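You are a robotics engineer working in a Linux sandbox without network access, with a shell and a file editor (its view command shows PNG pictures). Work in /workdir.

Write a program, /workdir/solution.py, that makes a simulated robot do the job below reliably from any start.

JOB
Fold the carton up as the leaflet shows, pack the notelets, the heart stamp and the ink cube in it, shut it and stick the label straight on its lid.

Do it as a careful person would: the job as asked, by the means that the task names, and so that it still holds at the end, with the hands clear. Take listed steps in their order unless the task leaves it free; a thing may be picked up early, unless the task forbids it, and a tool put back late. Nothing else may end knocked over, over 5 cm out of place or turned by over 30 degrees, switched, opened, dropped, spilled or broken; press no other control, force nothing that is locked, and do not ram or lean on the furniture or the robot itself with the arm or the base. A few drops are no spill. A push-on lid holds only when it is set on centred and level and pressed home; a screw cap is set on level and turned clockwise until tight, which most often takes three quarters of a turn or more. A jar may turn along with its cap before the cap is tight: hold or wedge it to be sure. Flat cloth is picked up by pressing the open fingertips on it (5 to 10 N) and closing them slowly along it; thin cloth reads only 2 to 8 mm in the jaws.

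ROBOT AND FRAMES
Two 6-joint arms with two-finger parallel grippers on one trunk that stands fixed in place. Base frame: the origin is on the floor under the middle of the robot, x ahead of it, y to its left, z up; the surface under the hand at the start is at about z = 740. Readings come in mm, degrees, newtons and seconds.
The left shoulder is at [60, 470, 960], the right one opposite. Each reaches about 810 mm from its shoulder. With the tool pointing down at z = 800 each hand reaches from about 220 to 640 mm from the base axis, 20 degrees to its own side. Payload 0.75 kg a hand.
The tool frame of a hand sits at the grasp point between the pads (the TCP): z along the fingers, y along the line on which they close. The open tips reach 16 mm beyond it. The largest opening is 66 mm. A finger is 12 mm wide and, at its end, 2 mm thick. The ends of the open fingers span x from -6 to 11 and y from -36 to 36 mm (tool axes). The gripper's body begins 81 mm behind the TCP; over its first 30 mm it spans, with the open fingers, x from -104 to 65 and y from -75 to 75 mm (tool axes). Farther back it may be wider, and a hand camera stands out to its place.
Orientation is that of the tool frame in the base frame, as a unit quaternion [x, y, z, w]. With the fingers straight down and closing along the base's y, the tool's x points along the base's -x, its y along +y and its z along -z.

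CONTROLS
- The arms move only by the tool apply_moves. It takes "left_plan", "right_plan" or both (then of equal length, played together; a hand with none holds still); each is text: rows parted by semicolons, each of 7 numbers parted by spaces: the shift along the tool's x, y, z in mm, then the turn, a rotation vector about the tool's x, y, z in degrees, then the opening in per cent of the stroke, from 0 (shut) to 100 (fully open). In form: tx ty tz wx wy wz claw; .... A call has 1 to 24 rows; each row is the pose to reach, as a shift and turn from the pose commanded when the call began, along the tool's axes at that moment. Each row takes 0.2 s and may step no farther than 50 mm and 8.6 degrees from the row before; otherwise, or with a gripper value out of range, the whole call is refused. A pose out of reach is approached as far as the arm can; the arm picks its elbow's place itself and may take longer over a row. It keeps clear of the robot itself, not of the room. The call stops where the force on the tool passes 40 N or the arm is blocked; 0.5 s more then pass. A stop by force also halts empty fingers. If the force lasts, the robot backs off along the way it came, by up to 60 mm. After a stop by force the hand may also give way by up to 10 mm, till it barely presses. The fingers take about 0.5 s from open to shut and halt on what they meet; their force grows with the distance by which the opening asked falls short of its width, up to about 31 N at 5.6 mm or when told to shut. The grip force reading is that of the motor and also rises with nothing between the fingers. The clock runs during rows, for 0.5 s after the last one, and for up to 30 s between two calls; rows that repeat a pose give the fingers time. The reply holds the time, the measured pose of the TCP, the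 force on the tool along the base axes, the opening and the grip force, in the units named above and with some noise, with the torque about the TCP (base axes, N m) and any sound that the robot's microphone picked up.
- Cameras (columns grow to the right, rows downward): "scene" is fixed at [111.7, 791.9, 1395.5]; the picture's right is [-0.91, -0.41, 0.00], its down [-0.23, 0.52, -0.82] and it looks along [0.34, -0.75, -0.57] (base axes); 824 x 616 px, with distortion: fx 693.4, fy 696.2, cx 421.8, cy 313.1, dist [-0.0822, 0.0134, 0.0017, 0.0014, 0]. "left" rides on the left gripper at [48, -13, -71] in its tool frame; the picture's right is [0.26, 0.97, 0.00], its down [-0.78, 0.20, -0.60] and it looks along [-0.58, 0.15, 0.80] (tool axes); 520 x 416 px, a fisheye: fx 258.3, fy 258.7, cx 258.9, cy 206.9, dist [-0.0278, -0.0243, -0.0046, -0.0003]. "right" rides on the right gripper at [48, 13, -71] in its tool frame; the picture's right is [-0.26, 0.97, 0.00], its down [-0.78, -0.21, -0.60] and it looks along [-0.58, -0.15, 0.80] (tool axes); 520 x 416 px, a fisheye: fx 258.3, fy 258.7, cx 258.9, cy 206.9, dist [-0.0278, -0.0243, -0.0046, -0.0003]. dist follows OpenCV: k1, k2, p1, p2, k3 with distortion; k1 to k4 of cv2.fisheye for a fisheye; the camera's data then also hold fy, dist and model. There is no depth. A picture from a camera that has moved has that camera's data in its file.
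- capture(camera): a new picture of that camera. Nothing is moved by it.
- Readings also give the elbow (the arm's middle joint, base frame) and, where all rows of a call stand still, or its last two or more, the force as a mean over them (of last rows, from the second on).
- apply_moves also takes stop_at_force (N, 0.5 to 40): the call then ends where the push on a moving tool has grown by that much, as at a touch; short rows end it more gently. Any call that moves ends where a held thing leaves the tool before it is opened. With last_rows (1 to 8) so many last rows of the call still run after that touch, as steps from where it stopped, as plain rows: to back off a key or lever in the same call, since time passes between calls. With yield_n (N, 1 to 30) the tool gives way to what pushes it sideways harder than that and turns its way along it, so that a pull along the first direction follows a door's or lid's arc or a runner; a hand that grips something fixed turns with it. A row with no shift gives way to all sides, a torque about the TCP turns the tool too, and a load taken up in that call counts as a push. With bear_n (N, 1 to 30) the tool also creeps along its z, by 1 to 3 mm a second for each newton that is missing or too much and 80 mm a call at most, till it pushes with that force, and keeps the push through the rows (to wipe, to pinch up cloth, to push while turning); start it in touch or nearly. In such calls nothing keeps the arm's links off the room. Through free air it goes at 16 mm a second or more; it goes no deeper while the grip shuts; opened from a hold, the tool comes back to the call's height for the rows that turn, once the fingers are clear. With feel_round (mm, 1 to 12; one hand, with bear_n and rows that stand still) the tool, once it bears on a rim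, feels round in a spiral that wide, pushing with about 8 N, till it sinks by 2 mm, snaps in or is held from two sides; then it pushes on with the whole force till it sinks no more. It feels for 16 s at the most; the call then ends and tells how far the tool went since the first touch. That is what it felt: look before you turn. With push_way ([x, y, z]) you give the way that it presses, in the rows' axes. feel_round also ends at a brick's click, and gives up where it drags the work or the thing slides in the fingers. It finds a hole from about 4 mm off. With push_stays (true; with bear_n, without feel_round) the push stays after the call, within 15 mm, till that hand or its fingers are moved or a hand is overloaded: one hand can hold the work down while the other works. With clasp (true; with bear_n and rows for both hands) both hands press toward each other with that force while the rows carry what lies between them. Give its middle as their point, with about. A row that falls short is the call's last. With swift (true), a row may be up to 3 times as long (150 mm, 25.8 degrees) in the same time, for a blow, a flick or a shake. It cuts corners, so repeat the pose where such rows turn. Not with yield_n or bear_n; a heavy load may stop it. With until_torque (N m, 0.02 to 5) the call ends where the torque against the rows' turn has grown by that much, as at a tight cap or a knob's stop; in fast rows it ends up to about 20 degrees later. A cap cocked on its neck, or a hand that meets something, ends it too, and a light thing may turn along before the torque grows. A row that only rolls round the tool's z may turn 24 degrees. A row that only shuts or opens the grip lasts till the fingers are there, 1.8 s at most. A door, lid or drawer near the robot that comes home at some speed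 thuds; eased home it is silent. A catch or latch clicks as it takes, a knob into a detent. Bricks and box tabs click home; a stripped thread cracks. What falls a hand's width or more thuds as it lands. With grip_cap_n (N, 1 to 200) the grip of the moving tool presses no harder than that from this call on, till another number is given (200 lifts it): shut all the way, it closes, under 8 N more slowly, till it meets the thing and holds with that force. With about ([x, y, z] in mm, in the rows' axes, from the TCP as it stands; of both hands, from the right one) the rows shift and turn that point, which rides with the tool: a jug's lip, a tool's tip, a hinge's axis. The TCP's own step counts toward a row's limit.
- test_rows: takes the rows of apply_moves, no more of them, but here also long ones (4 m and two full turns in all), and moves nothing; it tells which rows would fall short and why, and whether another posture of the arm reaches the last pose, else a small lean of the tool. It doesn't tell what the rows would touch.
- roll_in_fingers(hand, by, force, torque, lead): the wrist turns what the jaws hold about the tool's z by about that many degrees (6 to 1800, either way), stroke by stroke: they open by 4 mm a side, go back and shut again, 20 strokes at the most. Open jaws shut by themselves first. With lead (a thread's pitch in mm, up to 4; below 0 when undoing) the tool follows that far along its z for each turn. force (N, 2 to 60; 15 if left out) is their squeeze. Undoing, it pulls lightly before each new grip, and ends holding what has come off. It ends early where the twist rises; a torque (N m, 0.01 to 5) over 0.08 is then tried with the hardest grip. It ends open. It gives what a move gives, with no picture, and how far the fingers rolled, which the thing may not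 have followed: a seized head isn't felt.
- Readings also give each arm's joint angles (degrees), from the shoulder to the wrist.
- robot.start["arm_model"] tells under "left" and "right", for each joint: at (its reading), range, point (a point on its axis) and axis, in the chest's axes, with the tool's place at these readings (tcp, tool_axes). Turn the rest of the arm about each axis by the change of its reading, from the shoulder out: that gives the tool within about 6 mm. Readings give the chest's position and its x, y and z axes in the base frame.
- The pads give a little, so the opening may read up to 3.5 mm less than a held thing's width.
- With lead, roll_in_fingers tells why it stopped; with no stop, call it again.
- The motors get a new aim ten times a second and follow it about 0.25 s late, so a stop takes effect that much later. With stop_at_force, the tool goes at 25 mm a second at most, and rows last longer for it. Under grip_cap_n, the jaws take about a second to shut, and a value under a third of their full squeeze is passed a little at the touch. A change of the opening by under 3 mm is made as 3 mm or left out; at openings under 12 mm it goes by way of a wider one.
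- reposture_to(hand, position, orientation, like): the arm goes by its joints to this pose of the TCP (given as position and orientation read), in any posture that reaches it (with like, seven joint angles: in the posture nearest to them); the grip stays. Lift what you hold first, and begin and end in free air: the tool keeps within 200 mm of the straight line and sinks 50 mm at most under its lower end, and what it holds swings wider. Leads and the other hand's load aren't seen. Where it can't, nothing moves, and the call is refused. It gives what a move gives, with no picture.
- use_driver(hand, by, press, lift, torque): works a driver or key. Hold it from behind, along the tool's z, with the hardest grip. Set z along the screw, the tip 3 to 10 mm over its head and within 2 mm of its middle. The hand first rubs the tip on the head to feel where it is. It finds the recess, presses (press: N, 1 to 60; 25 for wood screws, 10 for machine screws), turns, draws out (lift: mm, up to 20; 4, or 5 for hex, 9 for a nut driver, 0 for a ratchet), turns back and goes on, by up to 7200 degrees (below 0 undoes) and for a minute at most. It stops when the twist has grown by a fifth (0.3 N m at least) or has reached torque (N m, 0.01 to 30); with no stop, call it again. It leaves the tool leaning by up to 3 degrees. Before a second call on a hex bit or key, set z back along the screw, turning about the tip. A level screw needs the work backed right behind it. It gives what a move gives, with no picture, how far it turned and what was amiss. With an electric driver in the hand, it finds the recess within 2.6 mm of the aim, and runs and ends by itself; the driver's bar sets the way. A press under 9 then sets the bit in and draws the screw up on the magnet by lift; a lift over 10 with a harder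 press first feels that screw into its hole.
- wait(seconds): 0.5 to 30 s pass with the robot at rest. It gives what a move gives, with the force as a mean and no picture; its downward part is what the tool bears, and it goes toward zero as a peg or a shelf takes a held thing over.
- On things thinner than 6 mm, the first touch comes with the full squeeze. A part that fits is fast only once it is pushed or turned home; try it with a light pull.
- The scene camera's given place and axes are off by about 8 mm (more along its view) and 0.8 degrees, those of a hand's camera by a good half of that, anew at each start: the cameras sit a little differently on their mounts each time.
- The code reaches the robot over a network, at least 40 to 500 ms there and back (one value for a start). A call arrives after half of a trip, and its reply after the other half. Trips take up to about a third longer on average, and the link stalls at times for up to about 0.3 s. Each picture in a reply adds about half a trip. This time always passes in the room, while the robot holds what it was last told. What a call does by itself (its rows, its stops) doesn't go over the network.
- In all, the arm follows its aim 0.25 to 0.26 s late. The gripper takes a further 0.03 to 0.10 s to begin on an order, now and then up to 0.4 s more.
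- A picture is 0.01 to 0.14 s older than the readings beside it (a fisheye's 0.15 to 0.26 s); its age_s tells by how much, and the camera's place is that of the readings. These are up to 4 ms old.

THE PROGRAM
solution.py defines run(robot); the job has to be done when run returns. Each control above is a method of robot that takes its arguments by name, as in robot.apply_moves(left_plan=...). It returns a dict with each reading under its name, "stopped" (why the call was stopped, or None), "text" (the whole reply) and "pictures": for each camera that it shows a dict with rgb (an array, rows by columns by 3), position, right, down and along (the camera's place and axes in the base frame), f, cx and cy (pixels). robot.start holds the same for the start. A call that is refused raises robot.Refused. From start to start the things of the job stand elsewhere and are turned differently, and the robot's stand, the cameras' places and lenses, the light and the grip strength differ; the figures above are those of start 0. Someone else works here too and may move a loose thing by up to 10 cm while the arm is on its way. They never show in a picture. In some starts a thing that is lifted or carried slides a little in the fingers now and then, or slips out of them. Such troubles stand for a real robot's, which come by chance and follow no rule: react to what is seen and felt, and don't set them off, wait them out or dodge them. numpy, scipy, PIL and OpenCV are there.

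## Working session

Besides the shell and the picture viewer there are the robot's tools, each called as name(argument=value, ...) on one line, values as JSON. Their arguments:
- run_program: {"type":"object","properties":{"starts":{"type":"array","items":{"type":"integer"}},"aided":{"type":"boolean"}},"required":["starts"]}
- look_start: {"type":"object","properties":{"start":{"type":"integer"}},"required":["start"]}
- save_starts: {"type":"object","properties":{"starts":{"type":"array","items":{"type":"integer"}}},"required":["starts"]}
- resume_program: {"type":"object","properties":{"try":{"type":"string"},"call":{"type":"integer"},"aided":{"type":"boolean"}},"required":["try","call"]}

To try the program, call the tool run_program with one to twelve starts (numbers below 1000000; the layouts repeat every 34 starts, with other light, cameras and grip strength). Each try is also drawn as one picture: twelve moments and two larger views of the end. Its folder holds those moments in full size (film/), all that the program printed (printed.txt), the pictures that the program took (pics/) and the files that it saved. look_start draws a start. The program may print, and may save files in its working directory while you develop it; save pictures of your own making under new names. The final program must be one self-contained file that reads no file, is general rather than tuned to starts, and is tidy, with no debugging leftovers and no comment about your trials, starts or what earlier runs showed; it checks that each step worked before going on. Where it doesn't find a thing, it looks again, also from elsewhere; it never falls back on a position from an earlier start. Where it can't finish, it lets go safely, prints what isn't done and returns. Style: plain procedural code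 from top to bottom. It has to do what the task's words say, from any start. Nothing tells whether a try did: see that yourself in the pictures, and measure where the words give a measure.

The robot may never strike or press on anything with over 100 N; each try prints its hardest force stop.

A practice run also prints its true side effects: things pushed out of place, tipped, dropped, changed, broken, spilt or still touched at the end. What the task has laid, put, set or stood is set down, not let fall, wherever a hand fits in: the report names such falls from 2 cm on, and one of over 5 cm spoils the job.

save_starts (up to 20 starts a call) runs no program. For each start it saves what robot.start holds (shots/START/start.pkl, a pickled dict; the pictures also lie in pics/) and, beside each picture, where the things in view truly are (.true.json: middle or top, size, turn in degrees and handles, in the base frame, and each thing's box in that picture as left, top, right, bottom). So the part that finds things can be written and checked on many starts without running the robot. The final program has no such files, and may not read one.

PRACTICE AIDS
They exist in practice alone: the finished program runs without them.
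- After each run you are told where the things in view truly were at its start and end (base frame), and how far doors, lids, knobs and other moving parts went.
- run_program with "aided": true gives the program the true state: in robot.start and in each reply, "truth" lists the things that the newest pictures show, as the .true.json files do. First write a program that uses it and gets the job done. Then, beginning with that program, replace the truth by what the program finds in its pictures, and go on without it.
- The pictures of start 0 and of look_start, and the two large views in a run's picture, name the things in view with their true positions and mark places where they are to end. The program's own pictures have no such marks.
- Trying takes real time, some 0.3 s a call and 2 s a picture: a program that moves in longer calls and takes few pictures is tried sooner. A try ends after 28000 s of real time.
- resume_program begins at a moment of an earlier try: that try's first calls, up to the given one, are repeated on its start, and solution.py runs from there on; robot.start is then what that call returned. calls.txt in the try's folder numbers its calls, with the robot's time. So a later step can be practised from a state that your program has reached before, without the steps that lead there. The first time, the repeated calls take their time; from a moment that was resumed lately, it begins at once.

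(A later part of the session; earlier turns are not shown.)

```bash
cd /workdir/dev; cat lib.py
```

```text
from functools import lru_cache

import numpy as np
import cv2
from scipy.optimize import least_squares
from scipy.spatial import cKDTree
from scipy.spatial.distance import cdist
from scipy.spatial.transform import Rotation as Rot

HANDS = ('left', 'right')
SIDE = {'left': -1, 'right': 1}          # the sign of u on each hand's side of the carton
OTHER = {'left': 'right', 'right': 'left'}
JOINTS = [0, 1, 3, 4, 5, 6]
TABLE = 740.0
CARD = 1.5
DOWN = np.diag([-1.0, 1.0, -1.0])
TIP = np.array([2.7, 0.0, 16.5])         # middle of the shut fingertips, tool axes
STICK = np.array([0.12, 0.72, 0.46, 0.16, 0.20, 0.19])   # degrees that a joint trails its command
SAG = np.array([0.0, 1.05, 0.48, -0.07, 0.0, 0.0])       # degrees that it hangs below its command
STIFF = np.array([43.0, 265.0, 227.0, 78.0, 37.0, 10.4])  # N m per radian
S = {}


class Failed(Exception):
    pass


# ---------------------------------------------------------------- geometry

def unit(v):
    v = np.asarray(v, float)
    return v / np.linalg.norm(v)


def rot(axis, deg):
    if isinstance(axis, str):
        axis = np.eye(3)['xyz'.index(axis)]
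    return cv2.Rodrigues(unit(axis) * np.radians(deg))[0]


def from_vec(deg):
    return cv2.Rodrigues(np.radians(np.asarray(deg, float)))[0]


def to_vec(R):
    return Rot.from_matrix(R).as_rotvec(degrees=True)


def axes(z, y):
    """Tool axes with the fingers along z that close as nearly along y as they can."""
    z = unit(z)
    x = unit(np.cross(y, z))
    return np.column_stack([x, np.cross(z, x), z])


# ---------------------------------------------------------------- the arms

def forward(h, q, jacobian=False):
    m = S['model'][h]
    R, t, points, ways = np.eye(3), np.zeros(3), [], []
    for point, axis, turn in zip(m['point'], m['axis'], np.radians(q - m['at'])):
        points.append(R @ point + t)
        ways.append(R @ axis)
        r = cv2.Rodrigues(axis * turn)[0]
        t = t + R @ (point - r @ point)
        R = R @ r
    p = R @ m['tcp'] + t
    if jacobian:
        return p, R @ m['axes'], np.vstack([np.cross(ways, p - np.array(points)).T, 100 * np.array(ways).T]), points
    return p, R @ m['axes']


def inverse(h, p, R, q):
    """Joint angles near q for a pose, and by how much they miss it."""
    q = np.array(q, float)
    for _ in range(40):
        p0, R0, J, _ = forward(h, q, True)
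        miss = np.r_[p - p0, 100 * np.radians(to_vec(R @ R0.T))]
        if np.linalg.norm(miss) < 0.01:
            break
        step = np.linalg.solve(J.T @ J + np.eye(6), J.T @ miss)
        q += np.degrees(step) * 0.4 / max(0.4, abs(step).max())
    return q, np.linalg.norm(miss)


def next_joints(h, p, R, q):
    """Like inverse, for the next row of a path: near a straight wrist the forearm rolls little and the hand leans a bit instead."""
    start, q = q, np.array(q, float)
    for _ in range(25):
        p0, R0, J, _ = forward(h, q, True)
        J[:3] += np.cross(J[3:].T / 100, R0 @ TIP).T
        drag = 40 * max(0, 1 - abs(q[4] - S['offset'][h][4]) / 20)
        J = np.vstack([J, np.eye(6)[3] * drag])
        miss = np.r_[p - p0 + (R - R0) @ TIP, 100 * np.radians(to_vec(R @ R0.T)), drag * np.radians(start[3] - q[3])]
        step = np.linalg.solve(J.T @ J + np.eye(6), J.T @ miss)
        q += np.degrees(step) * 0.4 / max(0.4, abs(step).max())
        if abs(step).max() < 1e-5:
            break
    return q, max(np.linalg.norm(miss[:3]), np.linalg.norm(miss[3:6]) / 14)


def margin(h, q):
    limits = S['model'][h]['range']
    return min((q - limits[:, 0]).min(), (limits[:, 1] - q).min())


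def read_pose(h):
    r = S['reply']
    return np.array(r[h + '_position'], float), Rot.from_quat(r[h + '_orientation']).as_matrix()


def read_joints(h):
    return inverse(h, *read_pose(h), np.array(S['reply'][h + '_joint angles'])[JOINTS])[0]


def now(h):
    """Where the tool truly is."""
    return forward(h, read_joints(h) + S['offset'][h])


def begin(robot):
    S.update(robot=robot, reply=robot.start, model={}, offset={}, mount={}, command={}, joints={}, lead={}, trim={}, grip={}, angles={}, things={},
             adrift=set(HANDS), load=dict.fromkeys(HANDS, 0))
    S['given mount'] = {}
    chest = np.array(robot.start['chest position'])
    for h in HANDS:
        m = robot.start['arm_model'][h]
        S['model'][h] = dict(at=np.array(m['at'])[JOINTS], range=np.array(m['range'])[JOINTS],
                             point=np.array(m['point'])[JOINTS] + chest, axis=[unit(m['axis'][j]) for j in JOINTS],
                             tcp=m['tcp'] + chest, axes=Rot.from_matrix(np.transpose(m['tool_axes'])).as_matrix())
        p, R = read_pose(h)
        c, Rc = given_pose(robot.start['pictures'][h])
        S['mount'][h] = S['given mount'][h] = (R.T @ (c - p), R.T @ Rc)
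        S['offset'][h] = np.zeros(6)
        S['command'][h] = (p, R)
        S['joints'][h] = read_joints(h)
        S['lead'][h] = np.zeros(6)
        S['trim'][h] = np.zeros(6)
        S['grip'][h] = 100.0


def aim(h):
    """The true pose that the hand was last sent to."""
    return forward(h, S['joints'][h] + S['offset'][h])


def send(rows, restore_other=True, **options):
    """Play rows of commanded poses (p, R, grip), for one hand or both; False if the robot stopped on the way."""
    fine = {h: [S['command'][h] + (S['grip'][h],)] for h in rows}
    for row in zip(*rows.values()):
        count = max(len(between(fine[h][-1], pose, 49, 8.4, np.zeros(3))) for h, pose in zip(rows, row))
        for h, pose in zip(rows, row):
            fine[h] += between(fine[h][-1], pose, 49, 8.4, np.zeros(3), count)
    for i in range(1, max(map(len, fine.values())), 24):
        plans = {}
        for h in rows:
            p0, R0, _ = fine[h][i - 1]
            plans[h + '_plan'] = '; '.join(' '.join('%.3f' % v for v in np.r_[R0.T @ (p - p0), to_vec(R0.T @ R), g])
                                           for p, R, g in fine[h][i:i + 24])
        S['reply'] = reply = S['robot'].apply_moves(**plans, **options)
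        halted = reply['stopped'] or any('out of reach' in key for key in reply)
        for h in rows:
            p, R, S['grip'][h] = fine[h][i:i + 24][-1]
            S['command'][h] = read_pose(h) if halted else (p, R)
            if halted:
                S['joints'][h], S['lead'][h] = read_joints(h), np.zeros(6)
                S['adrift'].add(h)
        if reply['stopped'] and len(rows) == 1 and restore_other:
            # A stop also sets the other hand's command to where it stands, which takes away its push.
            other = OTHER[h]
            before, S['command'][other] = S['command'][other], read_pose(other)
            S['adrift'].add(other)
            send({other: [before + (S['grip'][other],)]}, False)
        if halted:
            return False
    return True


def strain(h, q, force, point=TIP):
    """How far the joints' commands must lie ahead for a point of the tool to push with this force."""
    _, R, J, _ = forward(h, q + S['offset'][h], True)
    return np.degrees(J.T @ np.r_[force, np.cross(R @ point, force) / 100] / 1000 / STIFF)


def press(h, force, point=TIP, shares=(1,)):
    """Stay where the hand is and push with this force."""
    q = S['joints'][h] = read_joints(h)
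    S['lead'][h] = np.zeros(6)
    send({h: [forward(h, q - SAG + strain(h, q, share * np.array(force, float), point)) + (S['grip'][h],) for share in shares]})


def follow(paths, rest=1, push={}, **options):
    """Take the hands through true poses (p, R, grip), one to a row, leading each joint by its friction."""
    rows, ends = {}, {}
    count = max(map(len, paths.values())) + rest
    for h, path in paths.items():
        q, lead, rows[h] = S['joints'][h], S['lead'][h], []
        for p, R, g in path:
            new, miss = next_joints(h, p, R, q + S['offset'][h])
            new -= S['offset'][h]
            if miss > 1 or margin(h, new) < 1.2:
                raise Failed('the %s hand does not reach %s %s' % (h, np.round(p), np.round(new)))
            lead = np.clip(lead + 4 * (new - q), -STICK, STICK)
            q = new
            rows[h].append(forward(h, q + lead - SAG + S['trim'][h] + (strain(h, q, *push[h]) if h in push else 0)) + (g,))
        rows[h] += rows[h][-1:] * (count - len(path))
        ends[h] = q, lead
    for h in ends:
        S['joints'][h], S['lead'][h] = ends[h]
    return send(rows, **options)


def between(a, b, step=25.0, turn=6.0, point=TIP, least=1):
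    """Poses from a (left out) to b, with the given point of the tool on a straight line."""
    start, end = a[0] + a[1] @ point, b[0] + b[1] @ point
    w = to_vec(a[1].T @ b[1])
    n = int(max(least, np.ceil(np.linalg.norm(end - start) / step), np.ceil(np.linalg.norm(w) / turn)))
    path = []
    for t in np.arange(1, n + 1) / n:
        R = a[1] @ from_vec(w * t)
        path.append((start + t * (end - start) - R @ point, R, b[2]))
    return path


def route(h, poses, step=25.0, turn=6.0):
    """Rows through the poses (p, R) or (p, R, grip), from where the hand was last sent."""
    path, last = [], aim(h) + (S['grip'][h],)
    for pose in poses:
        pose = (np.asarray(pose[0], float), pose[1], pose[2] if len(pose) > 2 else last[2])
        path += between(last, pose, step, turn)
        last = pose
    return path


def go(h, *poses, step=25.0, turn=6.0, **options):
    return follow({h: route(h, poses, step, turn)}, **options)


def settle(h, within=0.8, tries=4):
    """In free air, nudge the joints until the fingertips are where they were sent."""
    for _ in range(tries):
        (p, R), (p0, R0) = aim(h), now(h)
        if np.linalg.norm(p + R @ TIP - p0 - R0 @ TIP) < within:
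            break
        miss = S['joints'][h] - read_joints(h)
        lead = S['lead'][h].copy()
        for j in np.flatnonzero(abs(miss) > 0.04):
            if lead[j] * np.sign(miss[j]) < 0.9 * STICK[j]:
                lead[j] = np.sign(miss[j]) * STICK[j]
                S['trim'][h][j] *= 0.5
            else:
                S['trim'][h][j] += 0.8 * miss[j]
        S['lead'][h] = lead
        send({h: [forward(h, S['joints'][h] + lead - SAG + S['trim'][h]) + (S['grip'][h],)] * 2})


# ---------------------------------------------------------------- cameras

def given_pose(pic):
    return np.array(pic['position'], float), Rot.from_matrix(np.transpose([pic['right'], pic['down'], pic['along']])).as_matrix()


def project(pic, pose, points):
    X = (points - pose[0]) @ pose[1]
    k = pic['dist']
    if pic['model'] == 'fisheye':
        r = np.hypot(X[..., 0], X[..., 1]) + 1e-9
        t = np.minimum(np.arctan2(r, X[..., 2]), 1.35)
        s = t * (1 + t ** 2 * (k[0] + t ** 2 * (k[1] + t ** 2 * (k[2] + t ** 2 * k[3])))) / r
        x, y = X[..., 0] * s, X[..., 1] * s
    else:
        a, b = X[..., 0] / X[..., 2], X[..., 1] / X[..., 2]
        r2 = np.minimum(a * a + b * b, 2)
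        s = 1 + r2 * (k[0] + r2 * (k[1] + r2 * k[4]))
        x = a * s + 2 * k[2] * a * b + k[3] * (r2 + 2 * a * a)
        y = b * s + k[2] * (r2 + 2 * b * b) + 2 * k[3] * a * b
    return np.stack([pic['f'] * x + pic['cx'], pic['fy'] * y + pic['cy']], -1)


def sample(image, pixels):
    pixels = pixels.astype('float32')
    return cv2.remap(image, pixels[..., 0], pixels[..., 1], cv2.INTER_LINEAR, borderValue=0)


def camera_pose(h, q, offset=None, mount=None):
    p, R = forward(h, q + (S['offset'][h] if offset is None else offset))
    c, Rc = mount or S['mount'][h]
    return p + R @ c, R @ Rc


def look(h):
    """A picture from a hand at rest, with how pink and how light each pixel is."""
    pic = dict(S['robot'].capture(camera=h)['pictures'][h], hand=h)
    c, Rc = given_pose(pic)
    c0, R0 = S['given mount'][h]
    R = Rc @ R0.T
    pic['q'] = inverse(h, c - R @ c0, R, S['joints'][h])[0]
    pic['pose'] = camera_pose(h, pic['q'])
    return shade(pic)


def shade(pic):
    f = pic['rgb'].astype('float32')
    pic['pink'] = cv2.GaussianBlur((f[..., 2] + 0.35 * f[..., 0] - 1.35 * f[..., 1]) / (f.sum(2) + 30), (0, 0), 0.7)
    pic['light'] = cv2.GaussianBlur(f.mean(2), (0, 0), 0.7)
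    return pic


# ---------------------------------------------------------------- the flat blank

HALF_OUTLINE = [(0, -86), (6, -88), (10.5, -92), (12, -95.5), (73.4, -95.5), (74, -93.5), (92, -93.5), (114.5, -79), (114.5, -53),
                (111, -49), (110, -46.5), (125.7, -46.5), (126, -44), (131, -43.3), (179, -41), (179, 41), (131, 43.3), (126, 44),
                (125.7, 46.5), (110, 46.5), (111, 49), (114.5, 53), (114.5, 79), (92, 93.5), (74, 93.5), (70, 96), (69, 98), (76, 99),
                (90, 107), (100, 118), (107, 130), (109.5, 140), (109.5, 164), (67.5, 180), (67.5, 185), (63, 185.5), (63, 208),
                (60, 219), (53, 226), (43, 229), (0, 229)]
OUTLINE = np.array(HALF_OUTLINE + [(-u, v) for u, v in HALF_OUTLINE[-2:0:-1]], float)


def rim_points(corners, step=4.0):
    points, ways = [], []
    for a, b in zip(corners, np.roll(corners, -1, 0)):
        length = np.linalg.norm(b - a)
        if length >= 7:
            n = int(length // step)
            points += [a + t * (b - a) for t in (np.arange(n) + 0.5) / n]
            ways += [(b - a) / length] * n
    return np.array(points), np.array(ways)


def frame(place):
    """Origin and axes of the carton (u to the right, v to the lid, z up) from x, y and yaw."""
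    return np.array([place[0], place[1], TABLE]), rot('z', place[2])


def find_edges(pic, pose, points, outward, reach):
    """Where the pink ends near each point: found or not, the pixel, and the edge's normal in the picture."""
    a = project(pic, pose, points)
    along = project(pic, pose, points + np.cross([0, 0, 1], outward)) - a
    n = np.stack([along[:, 1], -along[:, 0]], 1) / (np.linalg.norm(along, axis=1)[:, None] + 1e-9)
    n *= np.sign(((project(pic, pose, points + outward) - a) * n).sum(1))[:, None]
    s = np.arange(-reach - 3, reach + 3.1, 0.5)
    pixels = a[:, None] + s[None, :, None] * n[:, None]
    fall = cv2.filter2D(sample(pic['pink'], pixels), -1, np.r_[np.ones(5), 0, -np.ones(5)][None] / 5)
    fall[cv2.erode(sample(pic['light'], pixels), np.ones((1, 17))) < 75] = 0
    i, j = np.arange(len(a)), fall[:, 6:-6].argmax(1) + 6
    found = (fall[i, j] > 0.035) & (j > 6) & (j < len(s) - 7)
    fine = np.clip((fall[i, j - 1] - fall[i, j + 1]) / (2 * (fall[i, j - 1] - 2 * fall[i, j] + fall[i, j + 1]) - 1e-9), -1, 1)
    return found, a + (s[j] + 0.5 * fine)[:, None] * n, n


def track_blank(pic, place):
    """Fit the camera's pose to the flat blank's rim; keep the edges found with the picture."""
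    origin, M = frame(place)
    flat, ways = rim_points(OUTLINE)
    local = np.c_[flat, np.full(len(flat), 1.2)]
    points, outward = local @ M.T + origin, np.c_[ways[:, 1], -ways[:, 0], 0 * ways[:, 0]] @ M.T
    c, R = pic['pose']
    for reach in (30, 25, 14, 8, 4, 3):
        found, pixels, normals = find_edges(pic, (c, R), points, outward, reach)
        if found.sum() < 60:
            return False

        def misses(x):
            seen = project(pic, (c + x[:3], from_vec(x[3:] / 2) @ R), points[found])
            return np.r_[((seen - pixels[found]) * normals[found]).sum(1), x * reach * 0.01]
        fit = least_squares(misses, np.zeros(6), loss='cauchy', f_scale=max(0.5, reach / 5))
        c, R = c + fit.x[:3], from_vec(fit.x[3:] / 2) @ R
    pic['rim'] = (local[found], pixels[found], normals[found])
    pic['tracked'] = (c, R)
    return np.median(abs(fit.fun[:-6])) < 0.6


def calibrate(pics, place, sure=0.0):
    """Fit the joints' offsets, the cameras' mounts and the blank's place to all pictures of its rim."""
    def unpack(x, k):
        c, R = S['given mount'][HANDS[k]]
        x = x[3 + 12 * k:15 + 12 * k]
        return x[:6], (c + x[6:9], from_vec(x[9:]) @ R)

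    def misses(x):
        origin, M = frame(place + x[:3])
        out = [x[:3] * sure, x[3:] * np.tile([0.5] * 6 + [0.25] * 3 + [2.0] * 3, 2)]
        for pic in pics:
            local, pixels, normals = pic['rim']
            pose = camera_pose(pic['hand'], pic['q'], *unpack(x, HANDS.index(pic['hand'])))
            out.append(0.5 * ((project(pic, pose, local @ M.T + origin) - pixels) * normals).sum(1))
        return np.concatenate(out)
    fit = least_squares(misses, np.zeros(27), loss='soft_l1')
    for k, h in enumerate(HANDS):
        S['offset'][h], S['mount'][h] = unpack(fit.x, k)
    print('calibration', fit.x.round(1), np.median(abs(fit.fun[27:])) * 2 if pics else 0)
    return place + fit.x[:3]
```

```bash
cd /workdir/dev; cat geo.py safe.py dbg.py
```

```text
# ---------------------------------------------------------------- the carton's panels

def mirrored(half):
    return half + [(-u, v) for u, v in half[::-1] if u]


# name: (parent, a point of its crease, the way from the crease to its free end, outline), all on the flat blank
PANELS = {
    'base': (None, (0, 0), (1, 0), mirrored([(75.7, -46), (75.7, 46)])),
    'front': ('base', (0, -46), (0, -1), mirrored([(0, -86), (6, -88), (10.5, -92), (12, -95.5), (73.4, -95.5), (73.4, -46)])),
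    'back': ('base', (0, 46), (0, 1), mirrored([(73.4, 46), (73.4, 96)])),
    'lid': ('back', (0, 96), (0, 1), mirrored([(67.5, 96), (67.5, 185.5)])),
    'tuck': ('lid', (0, 185.5), (0, 1), mirrored([(63, 185.5), (63, 208), (60, 219), (53, 226), (43, 229)])),
}
for hand, s in SIDE.items():
    for part, parent, u, corners in [
            ('front ear', 'front', 73.4, [(73.4, -93.5), (92, -93.5), (114.5, -79), (114.5, -53), (111, -49), (73.4, -49)]),
            ('back ear', 'back', 73.4, [(73.4, 49), (111, 49), (114.5, 53), (114.5, 79), (92, 93.5), (73.4, 93.5)]),
            ('outer', 'base', 75.7, [(75.7, -46.5), (125.7, -46.5), (125.7, 46.5), (75.7, 46.5)]),
            ('top', hand + ' outer', 125.7, [(125.7, -44), (130.6, -43.3), (130.6, 43.3), (125.7, 44)]),
            ('inner', hand + ' top', 130.6, [(130.6, -43.3), (179, -41), (179, 41), (130.6, 43.3)]),
            ('wing', 'lid', 67.5, [(67.5, 98), (76, 99), (90, 107), (100, 118), (107, 130), (109.5, 140), (109.5, 164), (67.5, 180)])]:
        PANELS[hand + ' ' + part] = (parent, (s * u, 0), (s, 0), [(s * a, b) for a, b in corners[::s]])


def fold(angles):
    """For each panel, the turn and shift that take it from the flat blank to its place in the carton's frame."""
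    poses = {None: (np.eye(3), np.zeros(3))}
    for name, (parent, point, way, _) in PANELS.items():
        R, t = poses[parent]
        r = rot([way[1], -way[0], 0], angles.get(name, 0.0))
        c = np.array([point[0], point[1], CARD / 2])
        poses[name] = (R @ r, t + R @ (c - r @ c))
    return poses


def spread(corners, step=5.0):
    corners = np.array(corners, 'float32')
    low, high = corners.min(0), corners.max(0)
    grid = np.stack(np.meshgrid(*[np.linspace(a, b, int((b - a) / step) + 2) for a, b in zip(low, high)]), -1).reshape(-1, 2)
    inside = [cv2.pointPolygonTest(corners, tuple(p), True) > -0.3 for p in grid.tolist()]
    return np.c_[grid[inside], np.full(sum(inside), CARD / 2)]


SKIN = {name: spread(panel[3]) for name, panel in PANELS.items()}


@lru_cache(None)
def hand_balls(h, width):
    """Balls (x, y, z, radius) in the tool's axes that fill the hand."""
    balls = []
    for side in (-1, 1):
        for s in (2, 7, 13, 20, 28, 37, 47, 58, 70, 84):
            r, wide = 1.2 + 0.15 * s, s if s < 80 else 45
            for x in np.linspace(-2.5 - 0.22 * wide + r, 8 + 0.3 * wide - r, 3):
                balls.append((x, side * (width / 2 + r), 16.5 - s, r))
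        balls += [(x, side * y, -97, 16) for x in (-14, 14) for y in (12, 36, 60)]
    balls += [(0, 0, z, 32) for z in (-112, -140, -170, -200)]
    balls += [(54, 14 * SIDE[h], -78, 11), (-50, 0, -127, 18), (-82, 0, -122, 28)]
    return np.array(balls)

# ---------------------------------------------------------------- moving through free air

def body(h, q, grip):
    """Balls that fill the hand and the forearm, in the base frame."""
    p, R, _, joints = forward(h, q + S['offset'][h], True)
    balls = hand_balls(h, round(grip * 0.66))
    arm = [np.r_[joints[4] + (joints[2] - joints[4]) * k, 36] for k in np.linspace(0, 1, 8)]
    load = [np.r_[p + R @ [0, 0, 6], S['load'][h]]] if S['load'][h] else []
    return np.vstack([np.c_[balls[:, :3] @ R.T + p, balls[:, 3]]] + arm + load)


def surroundings(skip=()):
    """Points on the carton and on the things round it."""
    origin, M = frame(S['place'])
    poses = fold(S['angles'])
    points = [(SKIN[name] @ poses[name][0].T + poses[name][1]) @ M.T + origin for name in PANELS if name not in skip]
    return cKDTree(np.vstack(points + list(S['things'].values())))


def room(h, q, grip, tree):
    """How far the hand in this posture is from the nearest thing."""
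    balls, others = body(h, q, grip), body(OTHER[h], S['joints'][OTHER[h]], S['grip'][OTHER[h]])
    centres, radii = balls[:, :3], balls[:, 3]
    stand = np.hypot(np.maximum(centres[:, 0] - 180, 0), np.maximum(centres[:, 2] - 833, 0))
    gaps = np.minimum.reduce([tree.query(centres)[0], stand, centres[:, 2] - TABLE, (cdist(centres, others[:, :3]) - others[:, 3]).min(1)])
    return (gaps - radii).min()


def posture(h, p, R):
    """The joint angles of the usual posture for a pose, or None if it is out of reach."""
    m = S['model'][h]
    d = p - 200 * R[:, 2] - m['point'][1]
    seed = np.array([abs(np.degrees(np.arctan2(d[1], d[0]))), 30, 80, 0, 60, 0.0])
    seed[5] = to_vec(forward(h, seed)[1].T @ R)[2] * np.sign(m['axis'][5] @ m['axes'][:, 2])
    q, miss = inverse(h, p, R, seed)
    if q[4] < 0:
        q += [0, 0, 0, 180, -2 * q[4], 180]
    q[3:] = (q[3:] + 180) % 360 - 180
    q -= S['offset'][h]
    return q if miss < 1 and margin(h, q) > 1.5 else None


def swing(h, stops):
    """Joint angles, one set to a row, through the given ones."""
    rows = []
    for a, b in zip(stops, stops[1:]):
        (p0, R0), (p1, R1) = forward(h, a), forward(h, b)
        n = int(max(abs(b - a).max() / 7.5, np.linalg.norm(p1 - p0) / 42, np.linalg.norm(to_vec(R0.T @ R1)) / 7.5)) + 1
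        rows += [a + (b - a) * t for t in np.arange(1, n + 1) / n]
    return rows


def travel(h, pose):
    """Take a hand to a pose by the shortest of several ways that keeps clear of things."""
    start, goal = S['joints'][h], posture(h, *pose[:2])
    if goal is None:
        raise Failed('the %s hand does not reach %s' % (h, np.round(pose[0])))
    grip = pose[2] if len(pose) > 2 else S['grip'][h]
    tree = surroundings()
    vias = []
    for q in (start, goal):
        p, R = forward(h, q + S['offset'][h])
        shifts = [[0, 0, 45], [0, 0, 100], [0, 0, 160], -50 * R[:, 2], [-25, -SIDE[h] * 70, 60], [-50, -SIDE[h] * 110, 130]]
        vias.append([[]] + [[v] for v in (posture(h, p + shift, R) for shift in shifts) if v is not None])
    ways = sorted((swing(h, [start] + a + b + [goal]) for a in vias[0] for b in vias[1]), key=len)
    first, last = room(h, start, S['grip'][h], tree), room(h, goal, grip, tree)
    best = (-np.inf, None)
    for way in ways:
        spare = np.inf
        for i, q in enumerate(way):
            wanted = min(18, first + 3 * i, last + 3 * (len(way) - 1 - i))
            spare = min(spare, room(h, q, grip if i > 1 else S['grip'][h], tree) - wanted)
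            if spare <= best[0]:
                break
        else:
            best = (spare, way)
        if best[0] > -2:
            break
    if best[0] < -4 or last < 4: print('   TRAVEL', h, 'spare %.0f first %.0f last %.0f' % (best[0], first, last))
    follow({h: [forward(h, q + S['offset'][h]) + (grip if i else S['grip'][h],) for i, q in enumerate(best[1] + [goal])]}, rest=0)
    (p, R), (p0, R0) = aim(h), now(h)
    if h in S['adrift'] or np.linalg.norm(p + R @ TIP - p0 - R0 @ TIP) > 25:
        S['adrift'].discard(h)
        S['reply'] = S['robot'].reposture_to(hand=h, position=list(S['command'][h][0]), like=S['reply'][h + '_joint angles'],
                                             orientation=list(Rot.from_matrix(S['command'][h][1]).as_quat()))


def rehearse(h, poses, tree=None):
    """For a path through the poses: the least margin of the joints, the least bend of the wrist and the least room."""
    q, least = posture(h, *poses[0][:2]), np.full(3, np.inf)
    if q is None:
        return -least
    for a, b in zip(poses[:1] + poses, poses):
        for p, R, _ in between(a, b, 25, 12):
            q, miss = next_joints(h, p, R, q + S['offset'][h])
            q -= S['offset'][h]
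            least[:2] = np.minimum(least[:2], [margin(h, q) if miss < 1 else -np.inf, q[4]])
        if tree:
            least[2] = min(least[2], room(h, q, b[2], tree))
    return least

# ---------------------------------------------------------------- development aids
import pickle, os, copy
np.set_printoptions(precision=1, suppress=True, linewidth=220)
MOCK = False;TOLD={}
SHORT = {'front wall':'F','back wall':'B','lid':'lid','tuck flap':'tuck'}
for _n,_s in (('left','L'),('right','R')):
    for _k,_v in {'front ear':'fe','back ear':'be','outer wall':'out','wall top':'top','inner wall':'in','lid wing':'wing'}.items(): SHORT[f'{_n} {_k}']=_s+_v
def true_place(truth):
    T={t['name']:t for t in truth}
    K={'carton':(0,0),'carton front wall':(0,-46),'carton back wall':(0,46),'carton left outer wall':(-75.7,0),'carton right outer wall':(75.7,0)}
    if all(abs(t['now'])<1 for t in truth if 'now' in t):
        K.update({'carton lid':(0,96),'carton tuck flap':(0,185.5)})
        for s,n in((1,'right'),(-1,'left')):
            for k,(u,v) in {'back ear':(73.4,71.4),'front ear':(73.4,-71.4),'inner wall':(130.6,0),'wall top':(125.7,0),'lid wing':(67.5,140)}.items(): K[f'carton {n} {k}']=(s*u,v)
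    N=[n for n in T if n in K]
    if 'carton' not in T and len(N)<2: return None
    if 'carton' in T and len(N)<3: return np.r_[T['carton']['centre'][:2],T['carton']['yaw']]
    A=np.array([K[n] for n in N],float);B=np.array([T[n].get('pivot',T[n]['centre'])[:2] for n in N])
    a=(A-A.mean(0))@[1,1j];b=(B-B.mean(0))@[1,1j];yaw=np.angle((b*a.conj()).sum())
    if 'carton' in T: yaw=np.radians(T['carton']['yaw']+np.clip((np.degrees(yaw)-T['carton']['yaw']+180)%360-180,-.5,.5))
    c=B.mean(0)@[1,1j]-np.exp(1j*yaw)*(A.mean(0)@[1,1j])
    return np.array([c.real,c.imag,np.degrees(yaw)])
class Spy:
    def __init__(s,robot): s.r=robot;s.start=robot.start;s.Refused=robot.Refused;s.n=0;s.truth=robot.start.get('truth');s.log=[]
    def __getattr__(s,name):
        f=getattr(s.r,name)
        def g(**kw):
            r=f(**kw);s.n+=1;s.truth=r.get('truth')
            s.log.append((s.n,name,kw,{k:v for k,v in r.items() if k not in('pictures','text')}))
            for k in r:
                if not k.startswith(('left_','right_','chest','left joints','right joints')) and k not in('stopped','text','time','truth','pictures','taken','stops so far'): print('   NOTE',s.n,k,r[k])
            return r
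        return g
def tell(tag=''):
    t=S['robot'].truth or []
    s=' '.join('%s=%.0f'%(SHORT[x['name'][7:]],x['now']) for x in sorted(t,key=lambda x:x['name']) if 'now' in x and x['name'][7:] in SHORT and abs(x['now']-TOLD.get(x['name'],0))>=2 and [TOLD.update({x['name']:x['now']})])
    c=[x for x in t if x['name']=='carton']
    c='%s %.0f t%s'%(np.array(c[0]['centre']).astype(int),c[0]['yaw'],c[0]['tilt']) if c else str(true_place(t))
    o,M=frame(S['place']) if 'place' in S else (np.zeros(3),np.eye(3));hs=''
    for h in HANDS:
        p,R=now(h);pa,Ra=aim(h);tip=M.T@(p+R@TIP-o)
        if abs(read_joints(h)-S['joints'][h]).max()>4: hs+=' JOINTS %s %s'%(read_joints(h).round(),S['joints'][h].round())
        if tip[2]<100: hs+=' %s%s e%s w%.0f'%(h[0].upper(),tip,M.T@(p+R@TIP-pa-Ra@TIP),S['reply'][h+'_width'])
    print('[%d] %s | %s | %s |%s'%(S['robot'].n,tag,s,c,hs));mark(S['robot'].n,True)
def snap(cam='scene'):
    return S['robot'].capture(camera=cam)['pictures'][cam]
def mark(name,quiet=False):
    st={k:v for k,v in S.items() if k not in('robot','reply')};st['n']=S['robot'].n
    st['reply']={k:v for k,v in S['reply'].items() if k!='pictures'}
    pickle.dump(st,open(f'mark_{name}.pkl','wb'))
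    if not quiet: print('MARK',name,'call',S['robot'].n)
def restore(robot,run,name):
    st=pickle.load(open(f'/workdir/runs/{run}/mark_{name}.pkl','rb'))
    S.update(st);S['robot']=Spy(robot);S['robot'].n=st['n'];S.setdefault('things',{});S.setdefault('adrift',set());S.setdefault('load',dict.fromkeys(HANDS,0));S['things'] or true_things(int(run.split('start')[1]))
    if int(run[:3])<53:
        for h in HANDS: S['trim'][h]*=0;S['adrift'].add(h)
def at(u,v,z,R,g=None,point=TIP):
    """tool pose with its point at (u,v,z) of the carton frame; R in carton axes"""
    o,M=frame(S['place']);R=M@R
    return (o+M@np.array([u,v,z],float)-R@point,R)+(() if g is None else (g,))
def lean(du,dv,y=(-1,0,0)):
    """fingers pointing down, the hand leaning by du degrees toward +u and dv toward +v"""
    return axes([-np.tan(np.radians(du)),-np.tan(np.radians(dv)),-1],y)
def local(h,point=TIP):
    o,M=frame(S['place']);p,R=now(h);return M.T@(p+R@point-o)
def vec(u,v,z): return frame(S['place'])[1]@np.array([u,v,z],float)
def retrue():
    p=true_place(S['robot'].truth)
    if p is not None: S['place']=p+S.get('bias',0)
def ang(name):
    for x in S['robot'].truth:
        if 'now' in x and SHORT.get(x['name'][7:])==name: return x['now']
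    return np.nan
def quickcal(robot):
    begin(Spy(robot))
    S['place']=place=true_place(robot.start['truth'])
    pics=[]
    for h in HANDS:
        s=SIDE[h]
        if h=='left': go(OTHER[h],([300,s*330,1000],DOWN),step=45)
        for u,v,z,az,tilt,yaw in [(10,-10,110,0,10,0),(40,0,60,30,25,55),(30,0,60,-20,30,-50),(20,-10,60,60,35,10)]:
            l=np.array([-s*np.cos(np.radians(az)),np.sin(np.radians(az)),0])
            R=rot(np.cross([0,0,-1],l),tilt)@rot('z',90+s*yaw)@DOWN
            try: go(h,at(s*u,v,z,R),step=40,turn=8,rest=3)
            except Failed as e: print(e);continue
            pic=look(h)
            if MOCK: continue
            if track_blank(pic,place): pics.append(pic)
            else: print('lost')
        go(h,at(s*150,0,150,rot('z',90)@DOWN) if h=='right' else ([300,-s*300,1000],DOWN),step=40,turn=8)
    S['bias']=calibrate(pics,place,5)-place;retrue()
    mark('cal')
def clear(h,pose,tag,skip=()):
    if not MOCK: return
    if 'check' not in globals(): exec(open('/workdir/dev/view.py').read(),globals())
    S['last']={k:S['joints'][k] for k in HANDS}
    o=OTHER[h];check(tag,{h:(pose[0],pose[1],pose[2] if len(pose)>2 else S['grip'][h]),o:aim(o)+(S['grip'][o],)},S['angles'],skip=list(skip)+['base'])
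LONG={v:k.replace(' wall top',' top').replace(' lid wing',' wing').replace(' wall','').replace(' flap','') for k,v in SHORT.items()}
def trueangles(**guess):
    S['angles'].update({LONG[k]:v for k,v in guess.items()})
    if not MOCK:
        for x in S['robot'].truth:
            if 'now' in x and x['name'][7:] in SHORT: S['angles'][LONG[SHORT[x['name'][7:]]]]=x['now']
        retrue()
def angs(*names):
    return ' '.join('%s=%.1f'%(n,ang(n)) for n in names)
def resync(robot):
    """after a resume from a call without a mark"""
    S['reply']=robot.start
    for h in HANDS:
        S['joints'][h]=read_joints(h);S['lead'][h]=np.zeros(6);S['grip'][h]=min(100,robot.start[h+'_width']/.66)
def seen(tag,cams=('left','right','scene'),parked=True):
    """pictures for the tracker, with all the truth"""
    if parked: [travel(h,park(h)) for h in HANDS];wait(.5)
    T={};pics=[]
    for c in cams:
        if c=='scene': snap()
        else: pics.append({k:v for k,v in look(c).items() if k not in('pink','light')})
        T.update({t['name']:t for t in S['robot'].truth})
    S['robot'].truth=list(T.values());trueangles()
    if not MOCK: pickle.dump(dict(pics=pics,truth=T,place=S['place'],angles=S['angles']),open('seen_%s.pkl'%tag,'wb'))
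    tell(tag)

def box_points(c,size,yaw,step=12):
    g=np.stack(np.meshgrid(*[np.linspace(-a/2,a/2,int(a/step)+2) for a in size]),-1).reshape(-1,3)
    g=g[(abs(g)>=np.array(size)/2-1e-6).any(1)]
    return g@rot('z',yaw).T+c
def true_things(n):
    T=pickle.load(open('/workdir/dev/truth.pkl','rb'))[n%34]
    l=T['label'];c=np.r_[l['centre'][:2],TABLE+38]+48*rot('z',l['yaw']+90)[:,0]
    S['things']['feeder']=box_points(c,(120,118,76),l['yaw']);S['things']['label']=box_points(np.array(l['centre']),(48,70,1),l['yaw'])
    for k in('notelets','heart stamp','ink cube'): S['things'][k]=box_points(np.array(T[k]['centre']),T[k]['size'],T[k]['yaw'])
def fake(robot,run,name):
    """mock stand-in for a resume"""
    restore(robot,run,name);globals()['retrue']=lambda:0
    for h in HANDS:
        p,R=forward(h,S['joints'][h]);S['command'][h]=(p,R);S['trim'][h]*=0
        robot.state[h+'_position']=list(p);robot.state[h+'_orientation']=list(Rot.from_matrix(R).as_quat());robot.state[h+'_joint angles']=list(np.insert(S['joints'][h],2,0))
    S['reply']=robot.state
def resume(robot,run,name): (fake if MOCK else restore)(robot,run,name)
def must(ok):
    if not MOCK and not ok: raise SystemExit
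```

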